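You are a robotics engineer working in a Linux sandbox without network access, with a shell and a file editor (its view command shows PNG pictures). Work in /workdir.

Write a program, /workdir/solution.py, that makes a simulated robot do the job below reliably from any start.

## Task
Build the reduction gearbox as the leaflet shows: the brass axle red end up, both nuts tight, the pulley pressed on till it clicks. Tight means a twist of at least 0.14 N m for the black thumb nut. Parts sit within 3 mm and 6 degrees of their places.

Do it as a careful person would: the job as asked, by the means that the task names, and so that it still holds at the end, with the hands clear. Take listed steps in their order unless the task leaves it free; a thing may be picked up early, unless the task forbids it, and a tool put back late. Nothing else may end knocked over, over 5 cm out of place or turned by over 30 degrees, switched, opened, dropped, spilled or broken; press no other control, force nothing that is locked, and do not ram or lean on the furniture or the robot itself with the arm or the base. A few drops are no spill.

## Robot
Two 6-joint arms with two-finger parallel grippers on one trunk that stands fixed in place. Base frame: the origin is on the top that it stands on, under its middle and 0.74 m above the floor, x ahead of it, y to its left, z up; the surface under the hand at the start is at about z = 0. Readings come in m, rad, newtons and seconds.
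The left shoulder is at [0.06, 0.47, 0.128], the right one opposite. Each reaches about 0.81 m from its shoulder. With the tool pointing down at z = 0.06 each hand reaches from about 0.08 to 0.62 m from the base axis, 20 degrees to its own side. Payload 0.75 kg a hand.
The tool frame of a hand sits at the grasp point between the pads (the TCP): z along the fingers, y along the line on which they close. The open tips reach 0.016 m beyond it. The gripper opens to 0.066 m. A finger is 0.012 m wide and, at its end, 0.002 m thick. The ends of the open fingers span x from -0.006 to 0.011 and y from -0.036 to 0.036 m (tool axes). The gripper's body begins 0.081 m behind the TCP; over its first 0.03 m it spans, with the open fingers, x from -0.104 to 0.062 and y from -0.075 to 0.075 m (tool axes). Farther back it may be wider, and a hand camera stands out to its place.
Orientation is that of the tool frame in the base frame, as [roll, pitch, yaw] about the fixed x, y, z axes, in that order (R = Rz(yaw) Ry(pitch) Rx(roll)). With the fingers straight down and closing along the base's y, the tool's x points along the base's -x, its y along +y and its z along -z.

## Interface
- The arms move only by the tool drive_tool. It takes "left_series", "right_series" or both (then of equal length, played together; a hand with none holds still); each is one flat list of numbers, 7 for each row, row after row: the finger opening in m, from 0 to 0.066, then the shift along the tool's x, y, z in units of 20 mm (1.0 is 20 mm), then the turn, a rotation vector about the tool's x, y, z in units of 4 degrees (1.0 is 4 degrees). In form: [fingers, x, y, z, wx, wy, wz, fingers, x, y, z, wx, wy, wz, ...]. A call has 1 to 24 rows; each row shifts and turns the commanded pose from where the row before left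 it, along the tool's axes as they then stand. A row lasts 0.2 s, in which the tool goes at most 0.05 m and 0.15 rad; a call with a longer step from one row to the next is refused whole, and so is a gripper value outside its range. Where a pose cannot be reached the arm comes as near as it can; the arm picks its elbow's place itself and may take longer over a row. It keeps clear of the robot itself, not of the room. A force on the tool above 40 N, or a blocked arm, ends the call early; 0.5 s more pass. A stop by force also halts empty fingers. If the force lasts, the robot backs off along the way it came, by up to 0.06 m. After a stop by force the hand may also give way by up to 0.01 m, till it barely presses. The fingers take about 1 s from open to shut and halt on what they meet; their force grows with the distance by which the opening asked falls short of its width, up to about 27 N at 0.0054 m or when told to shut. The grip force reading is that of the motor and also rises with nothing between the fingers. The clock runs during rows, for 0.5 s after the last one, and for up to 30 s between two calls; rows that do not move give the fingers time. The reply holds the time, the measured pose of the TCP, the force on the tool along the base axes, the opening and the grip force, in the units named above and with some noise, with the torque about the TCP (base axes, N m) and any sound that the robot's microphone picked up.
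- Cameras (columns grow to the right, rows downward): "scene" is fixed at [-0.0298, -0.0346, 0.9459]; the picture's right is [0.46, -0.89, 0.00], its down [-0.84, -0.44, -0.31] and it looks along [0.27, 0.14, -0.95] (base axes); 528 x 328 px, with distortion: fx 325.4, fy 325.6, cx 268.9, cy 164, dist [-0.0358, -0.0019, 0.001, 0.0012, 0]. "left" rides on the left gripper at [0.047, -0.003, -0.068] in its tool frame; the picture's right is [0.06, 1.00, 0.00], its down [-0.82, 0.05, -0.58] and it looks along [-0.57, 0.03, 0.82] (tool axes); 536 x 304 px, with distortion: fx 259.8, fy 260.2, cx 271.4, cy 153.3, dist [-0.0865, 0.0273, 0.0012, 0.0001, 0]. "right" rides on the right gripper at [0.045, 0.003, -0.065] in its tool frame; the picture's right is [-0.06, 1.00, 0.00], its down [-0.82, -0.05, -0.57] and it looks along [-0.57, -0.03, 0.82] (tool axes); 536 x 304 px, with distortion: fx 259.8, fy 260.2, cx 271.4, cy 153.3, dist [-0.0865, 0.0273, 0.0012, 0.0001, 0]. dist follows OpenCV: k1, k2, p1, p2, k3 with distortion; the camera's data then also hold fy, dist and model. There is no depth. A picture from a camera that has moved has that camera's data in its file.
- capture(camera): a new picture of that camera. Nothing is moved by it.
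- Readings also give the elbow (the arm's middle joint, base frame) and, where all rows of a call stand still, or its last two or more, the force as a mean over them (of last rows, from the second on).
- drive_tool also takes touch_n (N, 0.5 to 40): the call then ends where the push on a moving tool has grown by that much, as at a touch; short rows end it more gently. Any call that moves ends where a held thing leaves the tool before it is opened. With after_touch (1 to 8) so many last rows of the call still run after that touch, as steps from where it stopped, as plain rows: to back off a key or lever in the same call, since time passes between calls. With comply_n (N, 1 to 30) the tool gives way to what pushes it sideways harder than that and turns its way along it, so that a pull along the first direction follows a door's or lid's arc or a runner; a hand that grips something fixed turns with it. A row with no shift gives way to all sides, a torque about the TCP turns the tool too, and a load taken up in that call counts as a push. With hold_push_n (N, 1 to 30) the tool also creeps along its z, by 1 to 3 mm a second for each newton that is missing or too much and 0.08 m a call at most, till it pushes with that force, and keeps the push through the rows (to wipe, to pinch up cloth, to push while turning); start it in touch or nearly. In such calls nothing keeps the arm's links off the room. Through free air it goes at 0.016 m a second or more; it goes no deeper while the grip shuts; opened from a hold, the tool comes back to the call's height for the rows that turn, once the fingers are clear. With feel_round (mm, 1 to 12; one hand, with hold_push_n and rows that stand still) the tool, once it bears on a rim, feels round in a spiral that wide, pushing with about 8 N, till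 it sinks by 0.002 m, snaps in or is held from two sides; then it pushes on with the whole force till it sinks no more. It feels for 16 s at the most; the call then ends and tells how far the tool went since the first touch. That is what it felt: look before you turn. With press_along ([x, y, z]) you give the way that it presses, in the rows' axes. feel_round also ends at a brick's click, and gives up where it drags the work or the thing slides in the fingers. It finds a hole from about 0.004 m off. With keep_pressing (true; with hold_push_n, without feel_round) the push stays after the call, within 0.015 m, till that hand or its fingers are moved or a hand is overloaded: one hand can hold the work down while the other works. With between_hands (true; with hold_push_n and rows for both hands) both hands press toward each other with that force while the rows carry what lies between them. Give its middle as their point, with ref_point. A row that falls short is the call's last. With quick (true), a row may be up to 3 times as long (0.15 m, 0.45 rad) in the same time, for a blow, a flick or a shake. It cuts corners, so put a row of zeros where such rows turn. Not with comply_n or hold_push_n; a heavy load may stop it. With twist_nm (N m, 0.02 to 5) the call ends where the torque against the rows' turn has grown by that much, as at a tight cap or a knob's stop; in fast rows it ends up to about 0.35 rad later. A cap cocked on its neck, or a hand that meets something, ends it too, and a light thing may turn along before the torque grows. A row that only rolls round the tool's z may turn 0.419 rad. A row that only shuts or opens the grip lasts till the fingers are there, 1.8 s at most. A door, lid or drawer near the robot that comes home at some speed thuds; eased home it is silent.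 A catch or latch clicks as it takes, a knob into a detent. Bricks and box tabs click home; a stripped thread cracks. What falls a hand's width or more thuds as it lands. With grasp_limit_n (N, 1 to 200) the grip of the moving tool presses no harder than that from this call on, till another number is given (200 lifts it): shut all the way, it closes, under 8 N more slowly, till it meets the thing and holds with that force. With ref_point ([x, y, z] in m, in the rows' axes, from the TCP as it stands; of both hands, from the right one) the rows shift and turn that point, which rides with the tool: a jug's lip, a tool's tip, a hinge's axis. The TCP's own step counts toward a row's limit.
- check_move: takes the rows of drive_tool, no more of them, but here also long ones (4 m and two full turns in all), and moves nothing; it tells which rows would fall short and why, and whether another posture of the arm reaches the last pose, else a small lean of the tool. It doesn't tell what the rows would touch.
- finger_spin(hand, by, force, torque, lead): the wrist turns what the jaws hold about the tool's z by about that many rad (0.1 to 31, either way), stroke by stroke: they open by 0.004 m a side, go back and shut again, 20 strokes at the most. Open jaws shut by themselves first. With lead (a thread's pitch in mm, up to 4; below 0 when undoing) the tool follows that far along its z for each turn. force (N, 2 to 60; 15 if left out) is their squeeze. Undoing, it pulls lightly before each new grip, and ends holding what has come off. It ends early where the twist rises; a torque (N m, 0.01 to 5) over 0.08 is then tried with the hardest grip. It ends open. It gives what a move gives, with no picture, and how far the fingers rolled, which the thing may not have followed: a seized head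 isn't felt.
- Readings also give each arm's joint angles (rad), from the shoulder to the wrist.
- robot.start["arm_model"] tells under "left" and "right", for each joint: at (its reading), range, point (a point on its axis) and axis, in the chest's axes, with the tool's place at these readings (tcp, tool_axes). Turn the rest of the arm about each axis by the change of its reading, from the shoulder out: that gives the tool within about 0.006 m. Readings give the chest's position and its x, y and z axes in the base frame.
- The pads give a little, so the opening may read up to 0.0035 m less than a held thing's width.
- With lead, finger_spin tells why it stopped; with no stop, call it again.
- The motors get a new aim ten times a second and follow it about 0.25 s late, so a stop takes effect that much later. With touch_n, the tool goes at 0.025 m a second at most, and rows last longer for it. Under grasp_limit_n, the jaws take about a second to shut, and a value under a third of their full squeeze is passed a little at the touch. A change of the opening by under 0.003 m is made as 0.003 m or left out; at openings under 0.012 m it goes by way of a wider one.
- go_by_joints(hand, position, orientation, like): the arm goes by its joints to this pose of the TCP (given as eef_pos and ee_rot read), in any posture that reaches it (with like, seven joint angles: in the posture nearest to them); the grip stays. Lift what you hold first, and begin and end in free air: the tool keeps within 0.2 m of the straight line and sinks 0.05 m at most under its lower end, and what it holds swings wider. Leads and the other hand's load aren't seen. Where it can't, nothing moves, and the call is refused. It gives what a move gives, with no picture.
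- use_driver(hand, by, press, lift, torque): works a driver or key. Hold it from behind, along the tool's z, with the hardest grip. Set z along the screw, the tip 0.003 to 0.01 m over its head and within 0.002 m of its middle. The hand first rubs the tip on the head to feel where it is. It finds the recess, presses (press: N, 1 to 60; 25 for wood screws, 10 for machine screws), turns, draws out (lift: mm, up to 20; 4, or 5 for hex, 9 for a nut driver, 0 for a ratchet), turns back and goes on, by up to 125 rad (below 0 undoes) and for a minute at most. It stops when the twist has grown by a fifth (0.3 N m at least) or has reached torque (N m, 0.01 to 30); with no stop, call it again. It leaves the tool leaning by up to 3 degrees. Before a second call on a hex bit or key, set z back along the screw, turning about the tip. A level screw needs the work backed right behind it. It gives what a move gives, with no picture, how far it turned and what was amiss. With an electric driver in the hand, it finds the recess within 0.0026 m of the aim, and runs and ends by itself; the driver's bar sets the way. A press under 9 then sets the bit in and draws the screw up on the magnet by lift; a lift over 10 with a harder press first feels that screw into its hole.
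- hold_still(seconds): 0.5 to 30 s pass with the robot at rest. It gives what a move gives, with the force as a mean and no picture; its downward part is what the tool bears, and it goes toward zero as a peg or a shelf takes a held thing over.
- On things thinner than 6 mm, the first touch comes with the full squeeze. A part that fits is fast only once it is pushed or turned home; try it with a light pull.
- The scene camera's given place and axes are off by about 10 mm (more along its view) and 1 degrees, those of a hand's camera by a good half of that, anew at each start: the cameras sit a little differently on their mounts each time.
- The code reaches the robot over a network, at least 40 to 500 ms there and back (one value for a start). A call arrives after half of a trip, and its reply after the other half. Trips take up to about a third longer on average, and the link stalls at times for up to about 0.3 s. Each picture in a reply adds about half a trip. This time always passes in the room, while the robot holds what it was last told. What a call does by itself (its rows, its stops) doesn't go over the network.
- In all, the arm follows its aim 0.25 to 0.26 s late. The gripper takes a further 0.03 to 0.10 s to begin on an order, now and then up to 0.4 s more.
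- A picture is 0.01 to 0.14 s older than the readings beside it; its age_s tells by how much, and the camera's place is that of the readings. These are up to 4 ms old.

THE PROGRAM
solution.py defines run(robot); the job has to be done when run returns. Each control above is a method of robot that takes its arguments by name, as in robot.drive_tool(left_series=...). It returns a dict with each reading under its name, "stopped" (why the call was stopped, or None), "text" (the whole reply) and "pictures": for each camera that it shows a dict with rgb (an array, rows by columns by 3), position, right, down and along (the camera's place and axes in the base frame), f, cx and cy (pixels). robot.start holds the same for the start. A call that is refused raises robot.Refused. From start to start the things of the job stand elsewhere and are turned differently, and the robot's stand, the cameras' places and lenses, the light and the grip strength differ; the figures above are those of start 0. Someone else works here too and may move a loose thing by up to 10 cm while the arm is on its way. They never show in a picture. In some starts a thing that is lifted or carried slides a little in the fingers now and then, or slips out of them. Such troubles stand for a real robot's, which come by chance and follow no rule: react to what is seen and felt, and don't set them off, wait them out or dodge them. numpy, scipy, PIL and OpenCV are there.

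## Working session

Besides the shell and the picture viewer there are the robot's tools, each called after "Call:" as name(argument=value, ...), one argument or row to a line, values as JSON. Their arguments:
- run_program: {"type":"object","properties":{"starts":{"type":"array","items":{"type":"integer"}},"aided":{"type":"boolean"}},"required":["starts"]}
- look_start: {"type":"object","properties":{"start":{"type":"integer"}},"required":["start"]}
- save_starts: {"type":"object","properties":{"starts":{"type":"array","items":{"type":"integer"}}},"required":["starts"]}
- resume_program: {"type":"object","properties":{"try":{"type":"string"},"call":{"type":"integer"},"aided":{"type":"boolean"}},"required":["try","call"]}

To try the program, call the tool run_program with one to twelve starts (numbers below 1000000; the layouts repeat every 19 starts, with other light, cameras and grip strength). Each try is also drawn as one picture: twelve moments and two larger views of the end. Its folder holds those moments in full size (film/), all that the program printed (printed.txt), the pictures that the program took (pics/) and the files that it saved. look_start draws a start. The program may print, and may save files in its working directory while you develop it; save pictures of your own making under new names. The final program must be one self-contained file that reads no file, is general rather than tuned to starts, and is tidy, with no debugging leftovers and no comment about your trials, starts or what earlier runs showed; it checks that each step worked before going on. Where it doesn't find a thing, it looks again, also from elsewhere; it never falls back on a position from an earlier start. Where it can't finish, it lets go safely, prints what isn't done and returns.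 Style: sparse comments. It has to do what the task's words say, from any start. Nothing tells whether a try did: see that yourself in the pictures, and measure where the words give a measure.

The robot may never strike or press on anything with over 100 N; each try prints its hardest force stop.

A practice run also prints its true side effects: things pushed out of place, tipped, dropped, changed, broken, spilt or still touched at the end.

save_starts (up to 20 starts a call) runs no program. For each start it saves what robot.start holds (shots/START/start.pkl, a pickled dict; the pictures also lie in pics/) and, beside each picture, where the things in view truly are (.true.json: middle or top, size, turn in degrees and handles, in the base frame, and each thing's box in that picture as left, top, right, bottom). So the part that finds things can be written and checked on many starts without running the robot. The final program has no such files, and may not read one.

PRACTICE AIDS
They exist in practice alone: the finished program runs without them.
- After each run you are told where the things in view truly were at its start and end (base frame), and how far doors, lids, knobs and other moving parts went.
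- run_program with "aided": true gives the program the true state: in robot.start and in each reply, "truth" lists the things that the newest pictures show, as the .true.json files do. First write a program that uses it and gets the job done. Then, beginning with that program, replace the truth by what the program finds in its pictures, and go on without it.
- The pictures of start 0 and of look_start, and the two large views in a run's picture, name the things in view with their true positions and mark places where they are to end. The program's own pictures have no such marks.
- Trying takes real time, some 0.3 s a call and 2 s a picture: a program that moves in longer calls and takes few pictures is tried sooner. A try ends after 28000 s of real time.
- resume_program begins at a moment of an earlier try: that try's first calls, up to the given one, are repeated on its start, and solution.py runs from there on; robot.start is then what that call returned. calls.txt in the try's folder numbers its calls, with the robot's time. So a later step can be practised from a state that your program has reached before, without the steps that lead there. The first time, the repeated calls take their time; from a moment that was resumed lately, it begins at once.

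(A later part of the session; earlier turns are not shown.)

```bash
cd /workdir && cat src/c_vision.py src/d_arm.py
```

```text
# ---------------------------------------------------------------- pictures

SIGHT = 460.
# Corners of a finger in the tool's frame; y counts outward from its pad.
FINGER = np.array([[8.4, 0.25, 19.1], [-1.5, 0, 17.7], [15.6, 19.8, -20], [-15.3, 3.9, -20],
                   [22.5, 36, -50], [-26, 7, -50], [27, 5.5, -47], [-20, 45, -68], [15, 50, -68]])


def finger_corners(gap, side):
    return (FINGER + [0, gap / 2, 0]) * [1, side, 1]


class Fingers:
    """The fingers' sharp edges, which show where the camera sits on the hand."""
    radius = 1000.

    def __init__(self, gap):
        edges = []
        for side in (-1, 1):
            near, far, outer, inner = finger_corners(gap, side)[:4]
            for a, b, start, end in ((near, outer, .04, .75), (far, inner, .04, .9), (near, far, .15, .85)):
                edges.append(segment(a + (b - a) * start, a + (b - a) * end, 1.2))
        self.fixed = np.vstack(edges)

    def edges(self, eye):
        return self.fixed


class Fit(NamedTuple):
    """A shape found in a picture. The last three tell what the picture alone says, in the camera's frame."""
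    pose: np.ndarray
    spread: np.ndarray
    support: float
    seen: float
    relative: np.ndarray
    information: np.ndarray
    pull: np.ndarray


def spread_of(*sigmas):
    """Covariance of a twist, from three spreads in mm and three in degrees."""
    return np.diag(np.r_[sigmas[:3], np.radians(sigmas[3:])] ** 2)


@lru_cache(None)
def paint_kernels(size, yaw, step):
    """Averaging kernels over a patch of paint and over a band round it."""
    n = int((norm(size) + 10) / step)
    points = grid(*[np.arange(-n, n + 1) * step] * 2) @ rot(0, 0, yaw)[:2, :2]
    out = (abs(points) - size).max(1) if np.ndim(size) else norm(points, axis=1) - size
    return [(mask / mask.sum()).astype(np.float32).reshape(2 * n + 1, -1) for mask in (out < 0, abs(out - 5) < 3)]


class View:
    """A picture of a hand's camera."""

    def __init__(self, picture, arm):
        self.arm, self.gap = arm, arm.gap
        self.q = arm.solve(camera_pose(picture) @ inv(arm.told_mount))
        self.focal = np.array([picture['f'], picture['fy']])
        self.centre = np.array([picture['cx'], picture['cy']])
        self.lens = picture['dist']
        self.rgb = picture['rgb']
        self.size = np.array(self.rgb.shape[1::-1])
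        self.prepare()

    def prepare(self):
        """Takes up the arm's present calibration."""
        self.tool = self.arm.pose(self.q)
        self.camera = self.tool @ self.arm.mount
        self.eye = self.camera[:3, 3]
        self.free = np.ones(self.rgb.shape[:2], np.uint8)
        for side in (-1, 1):
            corners = apply(inv(self.arm.mount), finger_corners(self.gap, side))
            outline = np.vstack([segment(a, b, 2)[:, :3] for a, b in itertools.combinations(corners, 2)] + [corners])
            hull = cv2.convexHull(self.project(outline[outline[:, 2] > 3]).round().astype(np.int32))
            cv2.fillConvexPoly(self.free, hull, 0)
        self.free = cv2.erode(self.free, np.ones((5, 5), np.uint8), borderValue=0)

    @cached_property
    def image(self):
        return cv2.GaussianBlur(self.rgb.astype(np.float32) / 255, (0, 0), 0.6)

    @cached_property
    def slopes(self):
        root = np.sqrt(self.image + 0.05)
        u, v = (cv2.Sobel(root, cv2.CV_32F, *order, scale=0.25) for order in ((1, 0), (0, 1)))
        return np.dstack([(u * u).sum(2), (u * v).sum(2), (v * v).sum(2)])

    @cached_property
    def colours(self):
        """For each colour's name, a map that is about 1 higher on that colour than around it."""
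        hue, strength, value = cv2.split(cv2.cvtColor(self.image, cv2.COLOR_RGB2HSV))
        hue = (hue + 60) % 360 - 60

        def tint(low, high, least):
            return (np.minimum(hue - low, high - hue) / 4).clip(0, 1) * ((strength - least) / 0.12).clip(0, 1)

        blue = np.log((self.image[..., 2] + 0.05) / (self.image[..., 1] + 0.05))
        blue = (blue - np.percentile(blue[self.free > 0], 30) - 0.04) / 0.06
        dark, pale = -np.log(value + 0.03), np.log(self.image.min(2).clip(0.35))
        return {'red': tint(-15, 16, 0.3), 'orange': tint(13, 40, 0.3), 'yellow': tint(34, 60, 0.4),
                'green': tint(110, 152, 0.24), 'brass': np.maximum(tint(30, 80, 0.1), (value - 0.93) / 0.06),
                'blue': blue.clip(0, 1) * (value > 0.2), 'black': 1.3 * dark, 'dark': 2.5 * dark, 'pale': 3 * pale}

    def project(self, points):
        """Pixels of points in the camera's frame."""
        depth = np.maximum(points[..., 2], 1e-3)
        x, y = points[..., 0] / depth, points[..., 1] / depth
        k1, k2, p1, p2, k3 = self.lens
        r2 = np.minimum(x * x + y * y, 2.5)
        gain = 1 + r2 * (k1 + r2 * (k2 + r2 * k3))
        pixels = np.stack([x * gain + 2 * p1 * x * y + p2 * (r2 + 2 * x * x),
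                           y * gain + 2 * p2 * x * y + p1 * (r2 + 2 * y * y)], -1)
        return (pixels * self.focal + self.centre).clip(-3000, 3000)

    @staticmethod
    def sample(image, pixels):
        return cv2.remap(image, pixels.astype(np.float32), None, cv2.INTER_LINEAR)

    def shows(self, points, others=()):
        """Which of these points of the room are in plain view."""
        shown = self.sample(self.free, self.project(apply(inv(self.camera), points))[None])[0] > 0
        for thing in others:
            local = inv(thing.pose)
            shown &= ~thing.shape.hides(apply(local, points), apply(local, self.eye), -0.4)
        return shown

    def outline(self, shape, pose, others):
        """A shape's edges in plain view, and their share of those that face the camera."""
        edges = shape.edges(apply(inv(pose), self.eye))
        if others is None:
            return edges, 1.
        shown = self.shows(apply(pose, edges[:, :3]), others)
        return edges[shown], shown.mean()

    def place_edges(self, edges, relative):
        pixels = self.project(apply(relative, edges[:, :3]))
        along = self.project(apply(relative, edges[:, :3] + 0.1 * edges[:, 3:])) - pixels
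        along /= norm(along, axis=1, keepdims=True) + 1e-9
        return pixels, along, along[:, ::-1] * [-1, 1]

    def search(self, shape, pose, reach, step, others=(), turns=(0,), plenty=0.06):
        """The pose within reach, along its own axes, where the shape's edges match the picture's best."""
        offsets = step * grid(*(range(-n, n + 1) for n in np.round(np.divide(reach, step)).astype(int)))
        blur = 0.35 * step * self.focal[0] / max(norm(pose[:3, 3] - self.eye), 60)
        image = cv2.GaussianBlur(self.slopes, (0, 0), blur) * hypot(1, blur)
        shifts = offsets @ pose[:3, :3].T
        best = -1, pose
        for turned in (pose @ flat(0, 0, turn) for turn in turns):
            edges = self.outline(shape, turned, others)[0]
            if len(edges) < 6:
                continue
            relative = inv(self.camera) @ turned
            u, v = self.place_edges(edges, relative)[2].T
            points = apply(relative, edges[:, :3]) + (shifts @ self.camera[:3, :3])[:, None]
            slopes = self.sample(image, self.project(points))
            across = (slopes * np.c_[u * u, 2 * u * v, v * v]).sum(2).clip(0)
            along = (slopes[..., 0] + slopes[..., 2] - across).clip(0)
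            contrast = (np.sqrt(across) - np.sqrt(along)).clip(0)
            scores = (contrast / (contrast + plenty)).mean(1)
            if scores.max() > best[0]:
                best = scores.max(), shift(*shifts[scores.argmax()]) @ turned
        return best[1]

    def nearest_edges(self, edges, relative, reach):
        """For each edge point: the picture's edge near it, the normal, its weight and its bright side."""
        pixels, along, normals = self.place_edges(edges, relative)
        steps = np.arange(-reach - 1, reach + 1.1, 0.5)
        line = pixels[:, None] + steps[:, None] * normals[:, None]
        profile = sum(self.sample(self.image, line + k * along[:, None]) for k in (-0.8, 0, 0.8)) / 3
        change, steps = profile[:, 2:] - profile[:, :-2], steps[1:-1]
        slope = norm(change, axis=2)
        peaks = (slope[:, 1:-1] >= slope[:, 2:]) & (slope[:, 1:-1] > slope[:, :-2])
        merit = peaks * np.sqrt(slope[:, 1:-1]) * np.exp(-0.5 * (steps[1:-1] / reach) ** 2)
        i, j = np.arange(len(edges)), merit.argmax(1) + 1
        a, b, c = slope[i, j - 1], slope[i, j], slope[i, j + 1]
        offset = (steps[j] + 0.25 * (a - c) / np.minimum(a - 2 * b + c, -1e-9)).clip(-reach, reach)
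        weights = ((b / np.sqrt(profile[i, j].mean(1) + 0.05) - 0.016) / 0.06).clip(0, 1) * peaks.any(1)
        return pixels + offset[:, None] * normals, normals, weights, np.sign(change[i, j].sum(1))

    def fit(self, shape, pose, spread, others=(), start=None, reaches=(3, 2, 1.5)):
        """Moves a shape that is expected at pose till its edges lie on the picture's.

        Bright areas may bleed over their edges, and the shape may seem a little wider or slimmer.
        """
        prior = np.diag(np.r_[np.zeros(6), 0.2 ** -2, (0.1 / shape.radius) ** -2])
        prior[:6, :6] = np.linalg.inv(spread)
        expected, relative = (inv(self.camera) @ M for M in (pose, pose if start is None else start))
        slack = np.zeros(2)
        for reach in reaches:
            edges, seen = self.outline(shape, self.camera @ relative, others)
            if len(edges) < 6:
                return Fit(pose, spread, 0., 0., expected, np.zeros((6, 6)), np.zeros(6))
            found, normals, weights, bright = self.nearest_edges(edges, relative, reach)
            for _ in range(3):
                points = apply(relative, edges[:, :3])
                gain = normals * self.focal / points[:, 2:]
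                gain = np.c_[gain, -(gain * points[:, :2]).sum(1) / points[:, 2]] @ relative[:3, :3]
                J = np.c_[gain, np.cross(edges[:, :3], gain), bright, (gain * edges[:, :3])[:, :2].sum(1)]
                miss = ((self.project(points) - found) * normals).sum(1) + J[:, 6:] @ slack
                trust = weights / (1 + (miss / (0.3 * reach)) ** 2) / 0.4 ** 2 * min(1, 60 / len(edges))
                H, g = J.T @ (J * trust[:, None]), J.T @ (trust * miss)
                step = -np.linalg.solve(H + prior, g + prior @ np.r_[untwist(inv(expected) @ relative), slack])
                relative, slack = relative @ twist(step[:6]), slack + step[6:]
        support = np.mean(np.sqrt(weights) * np.exp(-0.5 * (miss / 0.7) ** 2))
        information = H[:6, :6] - H[:6, 6:] @ np.linalg.solve((H + prior)[6:, 6:], H[6:, :6])
        pull = -np.linalg.solve(information + 0.01 * prior[:6, :6], (g + H @ step)[:6])
        return Fit(self.camera @ relative, np.linalg.inv(information + prior[:6, :6]), support, seen,
                   relative, information, pull)

    def contrast(self, colour, size, ground, step, yaws):
        """For each yaw, a map over ground of how much a patch of that size stands out in that colour."""
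        points = apply(inv(self.camera), ground)
        pixels = self.project(points)
        free = self.sample(self.free, pixels) * (points[..., 2] > 20) * ((points ** 2).sum(2) < SIGHT ** 2)
        layer = np.dstack([self.sample(self.colours[colour], pixels) * free, free]).astype(np.float32)
        for yaw in yaws:
            inside, around = (cv2.filter2D(layer, -1, kernel, borderType=cv2.BORDER_CONSTANT)
                              for kernel in paint_kernels(size, yaw, step))
            contrast = inside[..., 0] / (inside[..., 1] + 0.01) - around[..., 0] / (around[..., 1] + 0.01)
            yield np.where((inside[..., 1] > 0.6) & (around[..., 1] > 0.4) & (contrast > 0.1), contrast.clip(0, 1), -9)

    def proposals(self, shape, floor, centre, reach, most):
        """Poses on a level floor, near centre, where the picture has the shape's colours."""
        step = 2.5 if shape.round else 4.
        axis = np.arange(-reach - shape.radius - 8, reach + shape.radius + 8, step, np.float32)
        ground = grid(axis + centre[0], axis + centre[1], [floor]).reshape(len(axis), len(axis), 3)
        yaws = [0.] if shape.round else np.radians(np.arange(0, 360, 7.5))
        scores = np.zeros((len(yaws), len(axis), len(axis)), np.float32)
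        for colour, x, size, z in reversed(shape.paint):
            maps = list(self.contrast(colour, size, ground + z * UP, step, yaws[:24 if np.ndim(size) else 1]))
            if x:
                maps = [cv2.dilate(maps[0], np.ones((3, 3), np.uint8))]
            for score, yaw, contrast in zip(scores, yaws, itertools.cycle(maps)):
                score += np.roll(contrast, (-round(x * cos(yaw) / step), -round(x * sin(yaw) / step)), (0, 1))
            if scores.max() < 0:
                return []
        best, found = scores.max(0) / len(shape.paint), []
        while len(found) < most and best.max() > 0.25:
            i, j = np.unravel_index(best.argmax(), best.shape)
            found.append((best[i, j], flat(*ground[i, j, :2], yaws[scores[:, i, j].argmax()], floor)))
            best[np.hypot.outer(axis - axis[i], axis - axis[j]) < shape.radius + 6] = 0
        return found

    def match(self, shape, pose, reach, spread, others=()):
        """Searches near pose, within reach along its axes, and then fits."""
        turns = np.radians([-3, 0, 3]) * min(1, max(reach) / 5) if not shape.round else [0]
        if shape.teeth and norm(pose[:3, 3] - self.eye) < TEETH_RANGE:
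            turns = np.arange(5) / 5 * 2 * pi / shape.teeth[0]
        step = max(0.5, max(reach) / 7, np.prod(np.add(reach, 0.25)) ** (1 / 3) / 6)
        start = self.search(shape, pose, reach, step, others, turns)
        if shape.round:
            pose = frame(start[:3, :3], pose[:3, 3])
        return self.fit(shape, pose, spread, others, start)

    def fit_mount(self):
        """Finds where the camera truly sits, from the fingers in the picture."""
        fingers, start = Fingers(self.gap), self.tool
        for reach, step in (((20, 16, 24), 2), ((3, 3, 5), 0.5)):
            start = self.search(fingers, start, reach, step, None, plenty=0.5)
        fit = self.fit(fingers, self.tool, spread_of(8, 8, 10, 0.5, 0.5, 0.5), None, start)
        return inv(fit.relative), fit

# ---------------------------------------------------------------- arms

JOINTS = [0, 1, 3, 4, 5, 6]
OPEN = 66.


class Arm:
    """One arm. Joint values q are the motors' readings; pose(q) is where the tool truly is."""

    def __init__(self, robot, side):
        self.robot, self.side = robot, side
        start = robot.start
        model = start['arm_model'][side]
        points = np.array(model['point']) * 1000
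        self.shoulder = points[1] + np.array(start['chest position']) * 1000
        upper = points[3] - points[1]
        self.upper, self.fore = norm(upper), norm(points[5] - points[3])
        self.hand = norm(np.array(model['tcp']) * 1000 - points[5])
        self.bend = asin(np.cross(model['axis'][1], UP) @ upper / self.upper) - model['at'][1]
        self.mirror = np.sign(model['axis'][0][2])
        self.signs = np.array([self.mirror, 1, 1, self.mirror, 1, self.mirror])
        self.low, self.high = np.array(model['range'])[JOINTS].T
        self.errors, self.offset = np.zeros(len(ERROR_PRIOR)), np.eye(4)
        self.band, self.sag = np.ones(6), np.zeros(6)
        self.grip = OPEN
        self.read(start)
        self.aim = self.q.copy()
        self.told_mount = inv(self.chain(self.q)[0]) @ camera_pose(start['pictures'][side])
        self.mount = self.told_mount

    def chain(self, q):
        """The tool's frame, and each joint's axis and a point on it."""
        R1 = rot(0, 0, q[0])
        elbow = self.shoulder + R1 @ [sin(q[1] + self.bend), 0, cos(q[1] + self.bend)] * self.upper
        R3 = R1 @ rot(0, q[1] + q[2] - pi / 2, 0)
        wrist = elbow + R3[:, 0] * self.fore
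        R4 = R3 @ rot(q[3], 0, 0)
        R = R4 @ rot(0, q[4] + pi / 2, 0) @ rot(0, 0, q[5])
        axes = np.array([UP, R1[:, 1], R1[:, 1], R3[:, 0], R4[:, 1], R[:, 2]])
        points = np.array([self.shoulder, self.shoulder, elbow, wrist, wrist, wrist])
        return frame(R, wrist + R[:, 2] * self.hand), axes, points

    def solve(self, T):
        d = T[:3, 3] - T[:3, 2] * self.hand - self.shoulder
        span = min(norm(d), self.upper + self.fore - 0.01)
        inner = acos((self.upper ** 2 + span ** 2 - self.fore ** 2) / (2 * self.upper * span))
        outer = acos((span ** 2 - self.upper ** 2 - self.fore ** 2) / (2 * self.upper * self.fore))
        q = [atan2(d[1], d[0]), atan2(hypot(d[0], d[1]), d[2]) - inner - self.bend, outer + self.bend]
        W = (rot(0, 0, q[0]) @ rot(0, q[1] + q[2] - pi / 2, 0)).T @ T[:3, :3] @ rot(0, -pi / 2, 0)
        return np.array(q + [atan2(W[1, 0], -W[2, 0]), acos(np.clip(W[0, 0], -1, 1)), atan2(W[0, 1], W[0, 2])])

    def jacobian(self, q, point=None):
        T, axes, points = self.chain(q)
        point = T[:3, 3] if point is None else point
        return np.vstack([np.cross(axes, point - points).T, axes.T])

    def load(self, q):
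        """The lever, in dm, of the hand's weight about each joint."""
        T, axes, points = self.chain(q)
        return (np.cross(apply(T, HAND_MASS) - points, -UP) * axes).sum(1) / 100

    def error_terms(self, q):
        """How zero offsets, give under the arm's weight and play turn each joint."""
        load = self.load(q)
        return np.hstack([np.eye(6), np.diag(load - [0, 4.5, 2.8, 0, 0, 0])[:, 1:5],
                          np.diag(np.tanh(load * 15))[:, 3:5]])

    def wobble(self, q):
        """Covariance of the hand's twist in the room that no calibration explains."""
        J, A = self.jacobian(q, np.zeros(3)), adjoint(self.chain(q)[0])
        return J @ np.diag(JOINT_WOBBLE ** 2) @ J.T + A @ spread_of(.25, .25, .25, .05, .05, .05) @ A.T

    def links(self, q):
        return q + self.error_terms(q) @ self.errors

    def pose(self, q=None):
        return self.chain(self.links(self.q if q is None else q))[0] @ self.offset

    def joints(self, T):
        q = self.solve(T @ inv(self.offset))
        return q - self.error_terms(q - self.errors[:6]) @ self.errors

    def read(self, reply):
        side = self.side
        self.reply = reply
        q = np.array(reply[side + '_joint angles'])[JOINTS] * self.signs
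        J, miss = self.jacobian(q)[:3], np.array(reply[side + '_eef_pos']) * 1000 - self.chain(q)[0][:3, 3]
        self.q = q + J.T @ np.linalg.solve(J @ J.T + np.eye(3) * 150 ** 2, miss)
        self.gap = reply[side + '_finger_gap'] * 1000
        self.force = np.array(reply.get(side + '_mean force', reply[side + '_wrist_force']))

    def send(self, aims, **options):
        """Plays a list of joint aims, one row each."""
        for first in range(0, len(aims), 24):
            series, last = [], self.chain(self.aim)[0]
            for aim in aims[first:first + 24]:
                T = self.chain(aim)[0]
                step = untwist(inv(last) @ T)
                series += [self.grip / 1000, *(step[:3] / 20), *(step[3:] / radians(4))]
                last, self.aim = T, aim
            self.read(self.robot.drive_tool(**{self.side + '_series': [float(v) for v in series]}, **options))
            if self.reply['stopped']:
                self.aim = self.q.copy()
                return False
        return True

    def lead(self, q, way):
        """The aim that brings the joints to q against their sag and friction, when they come that way."""
        load = abs(self.load(q))
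        sag = SAG + SAG_BY_LOAD * load + self.sag
        return q - sag + way * self.band * (FRICTION + FRICTION_BY_LOAD * load)

    def track(self, path, learn=True):
        """Follows a joint path. Each aim leads its joint by the friction, and at the end lets off."""
        last, aims, way = self.q, [], np.zeros(6)
        for q in path:
            moves = abs(q - last) > 0.001
            way, last = np.where(moves, np.sign(q - last), way), np.where(moves, q, last)
            aims.append(self.lead(q, way))
        waits = 2 if len(path) > 1 and abs(path[-1] - path[-2]).max() > 0.02 else 1
        done = self.send(self.spaced(aims + aims[-1:] * waits + [self.lead(path[-1], 0)]))
        if done and learn:
            miss = np.clip(self.q - path[-1], -0.008, 0.008) * abs(way)
            self.sag += 0.5 * miss
            self.band = np.clip(self.band - 0.15 * miss * way / (FRICTION + 3 * FRICTION_BY_LOAD), 0.4, 2)
        return done

    def press(self, T, point, force, wiggle=(), **options):
        """Bears straight down at a point of the tool, while the wrist leads it through (x, y, turn) offsets.

        An aim that merely lay lower would make the soft arm slide outward.
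        """
        q = self.joints(T)
        J = self.jacobian(q, apply(T, point))
        give = -J[2] * force / STIFFNESS
        way = np.sign(give) * [0, 1, 1, 0, 0, 0]
        aims, last = [self.lead(q, way) + give] * 2, np.zeros(3)
        for offset in wiggle:
            turn = np.linalg.solve(J[[0, 1, 5], 3:], offset)
            way[3:], last = np.sign(turn - last), turn
            aims.append(self.lead(q + np.r_[0, 0, 0, turn], way) + give)
        way[3:] = 0
        return self.send(self.spaced(aims + [self.lead(q, way) + give] * 2), **options)

    def spaced(self, aims):
        out, last = [], self.aim
        for aim in aims:
            step = untwist(inv(self.chain(last)[0]) @ self.chain(aim)[0])
            n = int(max(norm(step[:3]) / 42, norm(step[3:]) / 0.135, abs(aim - last).max() / 0.2)) + 1
            out += [last + (aim - last) * (i + 1) / n for i in range(n)]
            last = aim
        return out

    def line(self, T, step, start=None):
        """Joint path on which the tool goes straight and turns evenly."""
        q0, q1 = self.q if start is None else start, self.joints(T)
        A, B = self.chain(q0)[0], self.chain(q1)[0]
        spin = q1[5] - q0[5]
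        n = int(max(norm(B[:3, 3] - A[:3, 3]) / step, abs(q1 - q0).max() / 0.13)) + 1
        path = []
        for t in np.arange(1, n + 1) / n:
            z = A[:3, 2] * (1 - t) + B[:3, 2] * t
            z /= norm(z)
            y = np.cross(z, [1, 0, 0])
            y /= norm(y)
            q = self.solve(frame(np.c_[np.cross(y, z), y, z], A[:3, 3] * (1 - t) + B[:3, 3] * t))
            path.append(np.r_[q[:5], q0[5] + spin * t])
        return path

    def go(self, T, step=30., learn=True):
        return self.track(self.line(T, step), learn)

    def look(self):
        return View(self.robot.capture(camera=self.side)['pictures'][self.side], self)

    def polar(self, radius, inward, lean, height):
        yaw = -radians(inward) * np.sign(self.shoulder[1])
        return frame(tool_down(yaw, radians(lean)), (*self.shoulder[:2] + [radius * cos(yaw), radius * sin(yaw)], height))

    def fingers(self, gap, **options):
        self.grip = gap
        self.send([self.aim], **options)

    def sync(self):
        """Gives the arm an absolute aim at the place where it stands."""
        self.aim = self.q.copy()
        T = self.chain(self.aim)[0]
        self.read(self.robot.go_by_joints(
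            hand=self.side, position=(T[:3, 3] / 1000).tolist(),
            orientation=Rotation.from_matrix(T[:3, :3]).as_euler('xyz').tolist(),
            like=np.insert(self.aim * self.signs, 2, 0).tolist()))


FRICTION, FRICTION_BY_LOAD = np.array([[4, 2, 3.5, 2.5, 3, 4], [0, 2.6, 2, 0, 0, 0]]) / 1000
SAG, SAG_BY_LOAD = np.array([[0, -4, 0, 0, -1, 0], [0, 5, 3.5, 0, 0, 0]]) / 1000
STIFFNESS = np.array([160, 320, 320, 70, 70, 70]) * 1000.
JOINT_WOBBLE = np.radians([0.07, 0.07, 0.07, 0.2, 0.15, 0.15])
OFFSET_PRIOR = spread_of(0.6, 0.6, 1.5, 0.25, 0.25, 0.25)
HAND_MASS = np.array([-10., 0., -110.])
ERROR_PRIOR = np.radians([0.7, 0.7, 0.7, 2.5, 2.5, 3., .1, .1, .5, .5, .2, .2])


def camera_pose(picture):
    U, _, V = np.linalg.svd(np.array([picture['right'], picture['down'], picture['along']]).T)
    return frame(U @ V, np.array(picture['position']) * 1000)
```

```bash
cd /workdir && cat src/e_calib.py src/f_world.py
```

```text
# ---------------------------------------------------------------- calibration

def calibrate(sightings, rounds=6):
    """Least squares for the arms' errors and the things' places, from (view, thing, fit) triples."""
    views, things = (list(dict.fromkeys(s[k] for s in sightings)) for k in (0, 1))
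    arms = list(dict.fromkeys(view.arm for view in views))
    index, total, n = {}, 0, len(ERROR_PRIOR)
    for items, size in ((arms, n + 6), (views, 6), (things, 3)):
        for item in items:
            index[item], total = np.arange(total, total + size), total + size
    wobbles = {view: np.zeros(6) for view in views}
    floor = spread_of(0.2, 0.2, 0.4, 0.5, 0.5, 0.1)
    for turn in range(rounds):
        H, g = np.eye(total) * 1e-6, np.zeros(total)

        def add(columns, J, weight, miss):
            H[np.ix_(columns, columns)] += J.T @ weight @ J
            g[columns] += J.T @ weight @ miss

        for arm in arms:
            add(index[arm][:n], np.eye(n), np.diag(ERROR_PRIOR ** -2), arm.errors)
            add(index[arm][n:], np.eye(6), np.linalg.inv(OFFSET_PRIOR), untwist(arm.offset))
        for view in views:
            weight, miss = np.linalg.inv(view.arm.wobble(view.q)), wobbles[view]
            add(index[view], np.eye(6), weight / (1 + miss @ weight @ miss / 30), miss)
        for view, thing, fit in sightings:
            arm = view.arm
            tool = arm.pose(view.q)
            camera = twist(wobbles[view]) @ tool @ arm.mount
            pose, weight = thing.pose, np.linalg.solve(np.eye(6) + fit.information @ floor, fit.information)
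            if thing.shape.round:
                pose = frame(rot(0, 0, heading(camera @ fit.relative)), pose[:3, 3])
                weight = weight - np.outer(weight[5], weight[5]) / (weight[5, 5] + 1e-6)
            miss = untwist(inv(camera @ fit.relative) @ pose) - fit.pull
            by_camera = np.hstack([arm.jacobian(arm.links(view.q), np.zeros(3)) @ arm.error_terms(view.q),
                                   adjoint(tool), np.eye(6)])
            by_thing = adjoint(inv(pose) @ thing.pose)[:, [0, 1, 5]]
            tolerance = 20 * 10 ** max(0, 3 - turn)
            add(np.r_[index[arm], index[view], index[thing]], np.hstack([-adjoint(inv(pose)) @ by_camera, by_thing]),
                weight / (1 + miss @ weight @ miss / tolerance), miss)
        step = -np.linalg.solve(H, g)
        for arm in arms:
            arm.errors = arm.errors + step[index[arm][:n]]
            arm.offset = arm.offset @ twist(step[index[arm][n:]])
        for view in views:
            wobbles[view] += step[index[view]]
        for thing in things:
            x, y, yaw = step[index[thing]]
            thing.pose = thing.pose @ flat(x, y, 0 if thing.shape.round else yaw)
    return wobbles


# ---------------------------------------------------------------- the table

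# Survey poses round a shoulder: radius, degrees toward the other arm, degrees of lean.
SURVEY = [(150, -10, -18), (150, 35, -18), (150, 80, -18), (300, 85, -10), (300, 57, -10), (300, 28, -10),
          (300, 0, -10), (420, 15, 0), (450, 35, 0), (500, 52, 5), (470, 68, 0)]
LOOSE = {'motor': 1, 'long collar': 1, 'short collar': 1, 'white gear': 1, 'yellow gear': 1, 'green gear': 1,
         'thumb nut': 2, 'pulley': 1}
REST_HEIGHT = 12.
ON_TABLE = spread_of(4, 4, 0.1, 0.1, 0.1, 4)


def own_axes(spread, pose, axes=np.eye(4)):
    """A twist's covariance, given along axes, in the frame of pose."""
    A = adjoint(inv(pose) @ axes)
    return A @ spread @ A.T


def level(pose, floor):
    return flat(*pose[:2, 3], heading(pose), floor)


def apart(a, b):
    return norm(a[:2, 3] - b[:2, 3])


def sight(view, kind, floor=0., near=None, reach=300., doubt=1., others=(), most=3):
    """Likely places of a kind of thing in a picture, the best first, as (merit, fit).

    doubt tells how many times worse than a calibrated one the camera's pose is known.
    """
    shape, found = SHAPES[kind], []
    centre = view.eye + 200 * view.camera[:3, 2] if near is None else near
    for colour, pose in view.proposals(shape, floor, centre, reach, most):
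        if view.outline(shape, pose, others)[1] < (0.7 if shape.round else 0.35):
            continue
        spread = ON_TABLE + own_axes(spread_of(1.5, 1.5, 1.5, 0.3, 0.3, 0.3), pose, view.camera) * doubt ** 2
        fit = view.match(shape, pose, (5, 5, 0), spread, others)
        if not shape.round:
            fit = view.fit(shape, pose, spread, others, fit.pose, (8, 6, 4, 3, 2, 1.5) if doubt > 2 else (3, 2, 1.5))
        if fit.seen > (0.8 if shape.round else 0.4):
            found.append((fit.support * min(1., 0.5 + 0.7 * colour), fit))
    return sorted(found, key=lambda pair: -pair[0])


def gather(views, kind, floor, doubt, least, taken=()):
    """Groups the sightings of a kind by place. Gives (thing, sightings), the best attested first."""
    groups, tolerance = [], 10 * doubt
    found = [(merit, view, fit) for view in views for merit, fit in sight(view, kind, floor, doubt=doubt)]
    for merit, view, fit in sorted(found, key=lambda item: -item[0]):
        pose = level(fit.pose, floor)
        if merit < least or any(thing.covers(pose) for thing in taken):
            continue
        for group in groups:
            thing = group[1]
            if apart(thing.pose, pose) < tolerance and (thing.shape.round or abs(heading(inv(pose) @ thing.pose)) < 0.3):
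                break
        else:
            group = [0., Thing(kind, pose), []]
            groups.append(group)
        group[0] += (merit - least + 0.05) * fit.seen
        group[2].append((view, group[1], fit))
    return [group[1:] for group in sorted(groups, key=lambda group: -group[0])]


# ---------------------------------------------------------------- planning

def hand_points(gap):
    """Points on the fingers, and on the gripper's body with its camera."""
    levels = np.arange(TIP, -70, -6.)
    back, front, thick = (np.interp(-levels, [-TIP, 20, 45, 70], values)
                          for values in ([-4, -15, -24, -30], [10, 16, 27, 30], [2, 20, 33, 40]))
    fingers = np.vstack([np.c_[back + (front - back) * u, side * (gap / 2 + thick * v), levels] for side in (-1, 1)
                         for u, v in ((0, 0), (1, 0), (0, .5), (1, .5), (0, 1), (.5, 1), (1, 1))])
    body = np.vstack([grid(np.linspace(-104, 62, 11), np.linspace(-75, 75, 9), [-81]),
                      grid([-104, -20, 62], [-75, 0, 75], [-111, -150]),
                      grid([64], [-21, 0, 21], [-56]), grid([80], [-21, 21], [-75])])
    return fingers, body


TIP = 18.
TRUNK = Shape(cores=[(0, 52, 0, 110), (0, 28, 0, 900)])
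ARM_FOOT = Shape(cores=[(0, 95, 0, 20), (0, 55, 0, 170)])
REST = Shape(blocks=[(62, 13, 0, REST_HEIGHT)])


class Room:
    """What is known of the things round the robot."""

    def __init__(self, arms):
        self.things = []
        self.fixtures = [(TRUNK, np.eye(4))] + [(ARM_FOOT, flat(*arm.shoulder[:2])) for arm in arms]
        self.leaflet = None

    def near(self, pose, *but, within=160.):
        return [thing for thing in self.things
                if thing not in but and apart(thing.pose, pose) < within + thing.shape.radius]

    def clearance(self, points, but=(), fixtures_only=False):
        centre = points.mean(0)
        spread = norm(points - centre, axis=1).max() + 40
        solids = self.fixtures + [(thing.shape, thing.pose) for thing in self.things
                                  if thing not in but and not fixtures_only]
        return min([40.] + [shape.distance(apply(inv(pose), points)).min() for shape, pose in solids
                            if norm(pose[:2, 3] - centre[:2]) < spread + shape.radius
                            and points[:, 2].min() < pose[2, 3] + shape.height + 40])

    def strain(self, arm, T):
        """How awkward a pose is for the arm's joints; infinite where it is out of reach."""
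        q = arm.joints(T)
        if q[2] < 0.5 or q[2] > 2.7 or abs(q[3]) > 1.2 or q[4] < 0.4 or (np.minimum(q - arm.low, arm.high - q) < 0.1).any():
            return np.inf
        return (max(0, 1.15 - q[2]) / 0.35) ** 2 + 0.4 * q[3] ** 2 + 0.03 * q[5] ** 2 + max(0, q[4] - 1.9) * 5

    def risk(self, arm, T, gap, but=()):
        """How near the hand comes to things; infinite where it would touch."""
        fingers, body = (apply(T, points) for points in hand_points(gap))
        _, _, joints = arm.chain(arm.joints(T))
        forearm = np.linspace(joints[2], joints[3], 12)
        margins = np.array([self.clearance(fingers, but) - 1, self.clearance(body, but) - 4,
                            self.clearance(forearm, but, True) - 36])
        if margins.min() < 0:
            return np.inf
        cost = 3 * max(0, 1 - margins[0] / 8) ** 2 + 3 * max(0, 1 - margins[1] / 25) ** 2
        if self.leaflet is not None:
            points = np.vstack([fingers, body])
            beyond = (points[:, 0] - self.leaflet - 0.45 * points[:, 2])[points[:, 2] < 280].max(initial=-99)
            cost += (max(0, beyond + 10) / 15) ** 2
        return cost

    def best_pose(self, arm, poses, gap, but=(), rises=(0.,)):
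        """The cheapest of (cost, pose) pairs that the arm reaches freely, also when raised by rises."""
        rated = [(cost + max(self.strain(arm, shift(0, 0, rise) @ T) for rise in (rises[0], rises[-1])), T)
                 for cost, T in poses]
        best = np.inf, None
        for cost, T in sorted(rated, key=lambda pair: pair[0]):
            if cost >= best[0]:
                break
            cost += max(self.risk(arm, shift(0, 0, rise) @ T, gap, but) for rise in rises)
            if cost < best[0]:
                best = cost, T
        return best
```

```bash
cd /workdir && cat src/g_job.py
```

```text
# ---------------------------------------------------------------- the job

class Grip(NamedTuple):
    """How a part is held: its width there, the height of the fingertips on it and of the grip's top."""
    width: float
    tips: float
    top: float


class Step(NamedTuple):
    """A part's place along the bed, and its foot's height when seated and when it first meets the bed."""
    kind: str
    x: float
    seat: float
    mouth: float

    @property
    def low(self):
        """How far down the hand can go with the part."""
        return max(self.seat, 23.5 - GRIPS[self.kind].tips)


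GRIPS = {'motor': Grip(24, 8, 27), 'steel axle': Grip(6, 26, 48), 'brass axle': Grip(6, 28, 50),
         'long collar': Grip(13, 3, 18), 'short collar': Grip(13, 1.2, 9), 'white gear': Grip(18, 7.2, 16),
         'yellow gear': Grip(18, 7.2, 16), 'green gear': Grip(16, 7.2, 14), 'bridge plate': Grip(24, -2, 6),
         'thumb nut': Grip(22, 2.5, 12), 'pulley': Grip(34, 2, 14)}
STEPS = [Step('motor', POCKET, 6, 22), Step('steel axle', FIRST, 22, 34), Step('steel axle', MIDDLE, 22, 34),
         Step('brass axle', OUTPUT, 22, 34), Step('long collar', OUTPUT, 34, 88), Step('short collar', MIDDLE, 34, 76),
         Step('white gear', FIRST, 34, 76), Step('yellow gear', MIDDLE, 43, 76), Step('green gear', OUTPUT, 52, 88),
         Step('bridge plate', 0, 66.7, 88), Step('thumb nut', POSTS[0], 72.7, 81), Step('thumb nut', POSTS[1], 72.7, 81),
         Step('pulley', OUTPUT, 76, 88)]
CRUISE = 130.
SPARE = 12.


def attitude(T):
    """The yaw and lean of a tool that points about downward."""
    return atan2(T[1, 1], T[0, 1]) - pi / 2, atan2(-T[2, 0], -T[2, 2])


def grasp_pose(kind, pose, yaw, lean):
    """The tool's pose that holds a part which stands at pose."""
    grip, R = GRIPS[kind], tool_down(yaw, lean)
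    tips = max(grip.tips, 1.2 - pose[2, 3])
    pad = R @ [0 if kind == 'thumb nut' else 2, 0, TIP - (grip.top - tips) / 2]
    lowest = min((R @ [x, 0, TIP])[2] for x in (-3, 9))
    return frame(R, (*pose[:2, 3] - pad[:2], pose[2, 3] + tips - lowest))


class Job:
    def __init__(self, robot):
        self.robot = robot
        self.arms = [Arm(robot, side) for side in ('right', 'left')]
        self.room = Room(self.arms)
        self.load = self.hold = self.grasped = self.hold_spread = None
        self.placed = []

    # ------------------------------------------------------------ moving about

    def cruise(self):
        return CRUISE + (max(0, self.hold[2, 3] - TIP) if self.load else 0)

    def move(self, arm, T, step=30.):
        if not arm.go(T, step):
            raise Trouble(f'the {arm.side} hand was stopped: {arm.reply["stopped"]}')

    def travel(self, arm, T):
        """Up, across and down to T, by way of free space where the straight way is barred."""
        for other in self.arms:
            if other is not arm and apart(other.pose(), other.polar(*PARKED)) > 30:
                self.cross(other, other.polar(*PARKED))
        self.cross(arm, T)

    def cross(self, arm, T):
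        now = arm.pose()
        start, end = (shift(0, 0, max(0, self.cruise() - M[2, 3])) @ M for M in (now, T))
        if start[2, 3] > now[2, 3] + 5:
            self.move(arm, start, 20)
        if any(self.room.risk(arm, arm.pose(q), arm.grip, [self.load]) > 30 for q in arm.line(end, 30)[:-1]):
            middle = [260, np.clip((start[1, 3] + end[1, 3]) / 2, *sorted(arm.shoulder[1] * np.array([0.3, 0.8]))),
                      max(start[2, 3], end[2, 3])]
            for M in (start, end):
                self.move(arm, frame(M[:3, :3], middle), 40)
        self.move(arm, end, 40)
        if end[2, 3] > T[2, 3]:
            self.move(arm, T, 20)

    # ------------------------------------------------------------ finding things

    def survey(self):
        for arm in self.arms:
            arm.sync()
            arm.mount = View(self.robot.start['pictures'][arm.side], arm).fit_mount()[0]
            self.move(arm, arm.polar(*PARKED), 40)
        views = []
        for arm in self.arms:
            for spot in SURVEY:
                self.travel(arm, arm.polar(*spot, 200))
                views.append(arm.look())
            own = [view.fit_mount() for view in views[-len(SURVEY)::2]]
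            twists = [untwist(mount @ inv(arm.mount)) for mount, fit in own if fit.support > 0.85]
            arm.mount = twist(np.median(twists or [np.zeros(6)], 0)) @ arm.mount
        for view in views:
            view.prepare()
        sightings = gather(views, 'bed', 0, 8, 0.6)[0][1] + gather(views, 'bridge plate', REST_HEIGHT, 8, 0.6)[0][1]
        calibrate(sightings)
        for view in views:
            view.prepare()
        self.bed, self.bridge = sightings[0][1], sightings[-1][1]
        self.room.things = [self.bed, self.bridge]
        self.room.leaflet = self.bridge.pose[0, 3] + 75
        self.room.fixtures.append((REST, level(self.bridge.pose, 0)))
        for kind in ('rack', 'green gear', 'yellow gear', 'pulley', 'white gear', 'thumb nut', 'short collar',
                     'long collar', 'motor'):
            for thing, seen in gather(views, kind, 0, 1.5, 0.5, self.room.things)[:LOOSE.get(kind, 1)]:
                self.room.things.append(thing)
                sightings += seen
        calibrate(sightings)
        rack = self.first('rack')
        axles = [Thing(kind, rack.pose @ shift(x, 0, 4)) for kind, x in zip(('steel axle', 'steel axle', 'brass axle'), SLOTS)]
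        self.room.things += axles
        for arm in self.arms[::-1]:
            sightings += self.circle_round(arm)
        calibrate(sightings)
        for axle, x in zip(axles, SLOTS):
            axle.pose = rack.pose @ shift(x, 0, 4)
        for arm in self.arms: trace('calib', arm.side, np.degrees(arm.errors), untwist(arm.offset) * [1, 1, 1, 57, 57, 57])  # dev

    def circle_round(self, arm):
        """Looks at the bed or the bridge plate with the wrist turned several ways."""
        target = min(self.bed, self.bridge, key=lambda thing: norm(thing.pose[:2, 3] - arm.shoulder[:2]) - 60 * (thing is self.bed))
        point = target.pose[:3, 3]
        outward = atan2(*(point - arm.shoulder)[1::-1])
        sightings = []
        for turn, wanted in ((-130, -10), (-70, 5), (0, 15), (70, -15), (130, 0)):
            poses = []
            for lean, ahead in itertools.product((-25, -15, -5, 5, 15), (-15, 20, 55)):
                R = tool_down(outward + radians(turn), radians(lean))
                poses.append((abs(lean - wanted) / 10 + abs(ahead - 20) / 50,
                              frame(R, point - R @ [ahead, 0, 0] - R[:, 2] * 140)))
            cost, T = self.room.best_pose(arm, poses, OPEN)
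            if cost > 8:
                continue
            self.travel(arm, T)
            view = arm.look()
            for thing in self.room.things:
                others = self.room.near(thing.pose, thing)
                if thing.shape.paint and norm(thing.pose[:3, 3] - view.eye) < 350 \
                        and view.outline(thing.shape, thing.pose, others)[1] > (0.9 if thing.shape.round else 0.4):
                    fit = view.match(thing.shape, thing.pose, (7, 7, 0), self.doubt(view, thing.pose, 5), others)
                    if fit.support > 0.6:
                        sightings.append((view, thing, fit))
        return sightings

    @staticmethod
    def doubt(view, pose, times):
        return ON_TABLE + own_axes(view.arm.wobble(view.q), pose) * times ** 2

    def first(self, kind):
        return next(thing for thing in self.room.things if thing.kind == kind and thing not in self.placed)

    # ------------------------------------------------------------ planning

    def options(self, arm, kind, pose, lean, but, rise):
        yaws = np.radians(np.arange(0, 360, 15)) if SHAPES[kind].round else heading(pose) + np.array([0, pi])
        poses = [(0., grasp_pose(kind, pose, yaw, lean)) for yaw in yaws]
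        top = CRUISE + max(0, GRIPS[kind].tips) - poses[0][1][2, 3]
        return self.room.best_pose(arm, poses, GRIPS[kind].width + SPARE, but, (0, 15, max(top, rise)))

    def plan(self, part, goal, rise, arms=None):
        """The best (cost, arm, pose to take the part, pose to set it at goal)."""
        best = np.inf, None, None, None
        for lean in (0,) if part.kind == 'thumb nut' and goal[2, 3] > 50 else (0, 8, -8, 16, -16, 24, -24, 32, -32):
            for arm in arms or self.arms:
                cost = (lean / 14) ** 2 + 0.3 * (lean < 0)
                if cost >= best[0]:
                    continue
                take = self.options(arm, part.kind, part.pose, radians(lean), [part], 0)
                if cost + take[0] >= best[0]:
                    continue
                put = self.options(arm, part.kind, goal, radians(lean), [part], rise)
                if not part.shape.round and put[1] is not None:
                    T = goal @ inv(part.pose) @ take[1]
                    put = self.room.best_pose(arm, [(0, T)], GRIPS[part.kind].width + SPARE, [part], (0, rise))
                if cost + take[0] + put[0] < best[0]:
                    best = cost + take[0] + put[0], arm, take[1], put[1]
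        return best

    # ------------------------------------------------------------ picking

    def settle(self, arm, T, tolerance=0.7, tries=3):
        for _ in range(tries):
            self.move(arm, T, 10)
            miss = arm.pose()[:3, 3] - T[:3, 3]
            if norm(miss * [1, 1, 0.6]) < tolerance or arm.force[2] > 3:
                break
        trace('settled', _ + 1, miss, arm.force)  # dev

    def pick(self, arm, part, T):
        grip = GRIPS[part.kind]
        yaw, lean = attitude(T)
        if arm.grip < OPEN:
            arm.fingers(OPEN)
        self.travel(arm, T @ shift(0, 0, -max(50, (CRUISE - T[2, 3]) / cos(lean))))
        others, floor = self.room.near(part.pose, part), part.pose[2, 3]
        for rise in (None, part.shape.height - grip.tips + 10, 5, 0):
            if rise is not None:
                if arm.grip == OPEN:
                    arm.fingers(grip.width + SPARE)
                if not part.shape.round:
                    yaw += wrap(heading(part.pose) - yaw, pi)
                self.settle(arm, shift(0, 0, rise) @ grasp_pose(part.kind, part.pose, yaw, lean), 3 if rise else 1)
            view = arm.look()
            reach = 6 if rise is None or rise > 5 else 2.5
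            fit = view.match(part.shape, part.pose, (reach, reach, 0), self.doubt(view, part.pose, 1.5), others)
            trace('sees', part.kind, fit.support, fit.seen, untwist(inv(part.pose) @ fit.pose) * [1, 1, 1, 57, 57, 57], 'in tool', (inv(view.tool) @ fit.pose)[:3, 3], view=view, fits=[(part.shape, fit.pose, others)])  # dev
            sample('table', view, part.kind, fit.pose, others)  # dev
            if fit.support < 0.3:
                raise Trouble(f'the {part.kind} is not where it was')
            part.pose = level(fit.pose, floor)
        arm.fingers(0)
        self.load, self.hold = part, inv(view.tool) @ fit.pose
        self.hold[1, 3] = 0
        self.grasped = self.hold
        self.hold_spread = own_axes(spread_of(0.5, 0.25, 0.6, 0.4, 1, 1), self.hold, frame(p=self.hold[:3, 3])) + spread_of(0, 0, 0, 0, 0, 5 if part.shape.round else 0.1)
        trace('shut', arm.gap, arm.reply[arm.side + '_grip_force'], arm.force)  # dev
        self.move(arm, shift(0, 0, 30) @ arm.pose(), 8)
        self.see_load(arm.look())

    def see_load(self, view):
        fit = view.match(self.load.shape, view.tool @ self.grasped, (1, 1, 0), self.hold_spread)
        trace('held', view.gap, fit.support, fit.seen, 'moved', (inv(view.tool) @ fit.pose - self.grasped)[:3, 3], 'up', np.degrees((inv(view.tool) @ fit.pose)[:2, 2]), 'est', fit.pose[:3, 3], 'true', true_of(self.load.kind, fit.pose), view=view, fits=[(self.load.shape, fit.pose, [])])  # dev
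        sample('held', view, self.load.kind, fit.pose, [])  # dev
        if fit.support > 0.4:
            self.hold = inv(view.tool) @ fit.pose
        self.load.pose = view.tool @ self.hold

    # ------------------------------------------------------------ placing

    def see_bed(self, view, spread, reach):
        bed = self.bed
        others = [thing for thing in self.placed] + ([self.load] if self.load else [])
        fit = view.match(bed.shape, bed.pose, (reach, reach, 0), spread, others)
        trace('bed', fit.support, fit.seen, untwist(inv(bed.pose) @ fit.pose) * [1, 1, 1, 57, 57, 57], 'at', fit.pose[:3, 3], 'true', true_of('bed', fit.pose), view=view, fits=[(bed.shape, fit.pose, others)])  # dev
        if fit.support > 0.4:
            self.set_bed(fit.pose)
            return fit.spread
        return spread

    def set_bed(self, pose):
        for thing in self.placed:
            thing.pose = pose @ inv(self.bed.pose) @ thing.pose
        self.bed.pose = pose

    def over(self, step, z, T, aside=(0, 0)):
        """The tool's pose, turned about like T, that holds the load upright over its place."""
        goal = self.bed.pose @ shift(step.x + aside[0], aside[1], z)
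        if self.load.shape.round:
            goal = goal @ flat(0, 0, heading(inv(goal) @ T @ self.hold))
        return goal @ inv(self.hold)

    def foot(self, arm, step):
        """Where the load's foot is, from its place on the bed's underside."""
        return (inv(self.bed.pose) @ arm.pose() @ self.hold)[:3, 3] - [step.x, 0, 0]

    def place(self, arm, step, T):
        self.set_bed(level(self.bed.pose, 0))
        spread = None
        for above in (45, 14, 5):
            goal = self.over(step, step.mouth + above, T)
            self.travel(arm, goal) if spread is None else self.move(arm, goal, 12)
            view = arm.look()
            self.see_load(view)
            spread = self.see_bed(view, self.doubt(view, self.bed.pose, 2), 6) if spread is None else \
                self.see_bed(view, spread + own_axes(arm.wobble(view.q), self.bed.pose) * 0.3, 1.5)
        checkpoint(self, 'over', arm=arm, step=step, T=T)  # dev
        self.finish(arm, step, T)

    def finish(self, arm, step, T):
        aside = self.enter(arm, step, T)
        checkpoint(self, 'entered', arm=arm, step=step, T=T, aside=aside)  # dev
        self.finish2(arm, step, T, aside)

    def finish2(self, arm, step, T, aside):
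        short = self.lower(arm, step, T, aside)
        checkpoint(self, 'down', arm=arm, step=step, T=T)  # dev
        if step.kind in ('thumb nut', 'pulley') or short > 5 and step.kind not in ('motor', 'steel axle', 'brass axle'):
            raise Trouble('not down')
        self.release(arm, step)
        if short > 2:
            self.push(arm, step, T)

    def enter(self, arm, step, T):
        """Tries the likeliest spots one after the other, till the load sinks into the mouth."""
        spots = grid(*[np.arange(-3, 3.1, 0.25)] * 2)
        gaps = norm(spots[:, None] - spots, axis=2)
        belief = (1 + (spots ** 2).sum(1) / 1.5) ** -2.5
        for _ in range(12):
            aside = spots[((gaps < 0.9) @ belief).argmax()]
            for _ in range(3):
                self.move(arm, self.over(step, step.mouth + 3, T, aside), 4)
                trace('hover', aside, self.foot(arm, step) - [0, 0, step.mouth])  # dev
                if norm(self.foot(arm, step)[:2] - aside) < 0.6:
                    break
            for z in step.mouth - np.array([0, 2.5, 5]):
                arm.go(self.over(step, z, T, aside), 4, learn=False)
                foot = self.foot(arm, step)
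                trace('  down', z - step.mouth, foot - [0, 0, step.mouth], arm.force, sounds(arm))  # dev
                if z > step.mouth - 1:
                    touched = foot[:2]
                if foot[2] > z + 2.3 and foot[2] > step.mouth - 2.5:
                    break
            else:
                return (aside + foot[:2]) / 2
            belief *= 1 - 0.85 * np.exp(-(norm(spots - touched, axis=1) / 0.9) ** 4)
            self.see_load(arm.look())  # dev
        raise Trouble(f'the {step.kind} did not go in')

    def lower(self, arm, step, T, aside):
        z, end = self.foot(arm, step)[2], step.low - 2
        while z > end:
            z = max(end, z - 5)
            arm.go(self.over(step, z, T, aside), 4, learn=False)
            foot = self.foot(arm, step)
            trace('lower', z - step.seat, foot - [0, 0, step.seat], arm.force, sounds(arm))  # dev
            if foot[2] > z + 3 and arm.force[2] > 4:
                break
        self.see_load(arm.look())
        return self.foot(arm, step)[2] - step.seat

    def release(self, arm, step):
        arm.fingers(GRIPS[step.kind].width + 8)
        part, self.load = self.load, None
        part.pose = self.bed.pose @ shift(step.x, 0, step.seat)
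        self.placed.append(part)
        self.move(arm, shift(0, 0, step.mouth - step.seat + 35) @ arm.pose(), 10)
        arm.fingers(OPEN)
        view = arm.look()
        self.see_bed(view, self.doubt(view, self.bed.pose, 2), 3)
        sample('placed', view, part.kind, part.pose, self.room.near(part.pose, part))  # dev
        trace('truth', true_of(part.kind, part.pose))  # dev

    def push(self, arm, step, T):
        """Pushes a part home from above, with shut fingertips."""
        top = step.seat + SHAPES[step.kind].height
        point = np.array([4, 0, TIP - 0.5])

        def at(z):
            return frame(T[:3, :3], apply(self.bed.pose, [step.x, 0, z]) - T[:3, :3] @ point)

        arm.fingers(0 if step.kind == 'motor' or 'axle' in step.kind else 9)
        self.move(arm, at(top + 14), 10)
        for force in (5, 5, 5, 8, 8, 12, 12, 18, 18):
            z = apply(inv(self.bed.pose) @ arm.pose(), point)[2]
            arm.press(at(max(top, z - 2)), point, force)
            tip = apply(inv(self.bed.pose) @ arm.pose(), point) - [step.x, 0, top]
            trace('push', force, tip, arm.force, sounds(arm))  # dev
            if tip[2] < 1.5 and arm.force[2] > 4:
                break
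        self.move(arm, at(top + 50), 10)
        arm.fingers(OPEN)
        view = arm.look()
        self.see_bed(view, self.doubt(view, self.bed.pose, 2), 3)
        trace('truth', true_of(step.kind, self.placed[-1].pose))  # dev

    def relay(self, part, goal, rise):
        best = np.inf, None
        for spot in grid(range(140, 361, 40), range(-120, 121, 40)):
            pose = flat(*spot)
            if self.room.clearance(pose[None, :3, 3] + 3 * UP, [part]) < 40:
                continue
            dummy = Thing(part.kind, pose)
            a = self.plan(part, pose, 0)
            if a[0] < best[0]:
                b = self.plan(dummy, goal, rise)
                if a[0] + b[0] < best[0]:
                    best = a[0] + b[0], a, pose
            if best[0] < 1.5:
                break
        _, (_, arm, take, put), pose = best
        self.pick(arm, part, take)
        goal = flat(*pose[:2, 3], heading(put @ self.hold)) @ inv(self.hold)
        self.travel(arm, shift(0, 0, 10) @ goal)
        arm.go(shift(0, 0, -2) @ goal, 4, learn=False)
        arm.fingers(GRIPS[part.kind].width + SPARE)
        part.pose, self.load = pose, None
        self.move(arm, shift(0, 0, 40) @ arm.pose(), 10)

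    def do(self, step):
        checkpoint(self, 'step')  # dev
        goal, rise = self.bed.pose @ shift(step.x, 0, step.low), step.mouth - step.low + 45
        part = self.first(step.kind)
        cost, arm, take, put = self.plan(part, goal, rise)
        if cost > 8 and 'axle' not in step.kind:
            self.relay(part, goal, rise)
            cost, arm, take, put = self.plan(part, goal, rise)
        trace('=== plan', step, cost, arm.side, arm.joints(take), arm.joints(put))  # dev
        self.pick(arm, part, take)
        self.place(arm, step, put)


PARKED = 210, 0, 0, 220


def run(robot):
    job = Job(robot)
    job.survey()
    for step in STEPS:
        job.do(step)
```

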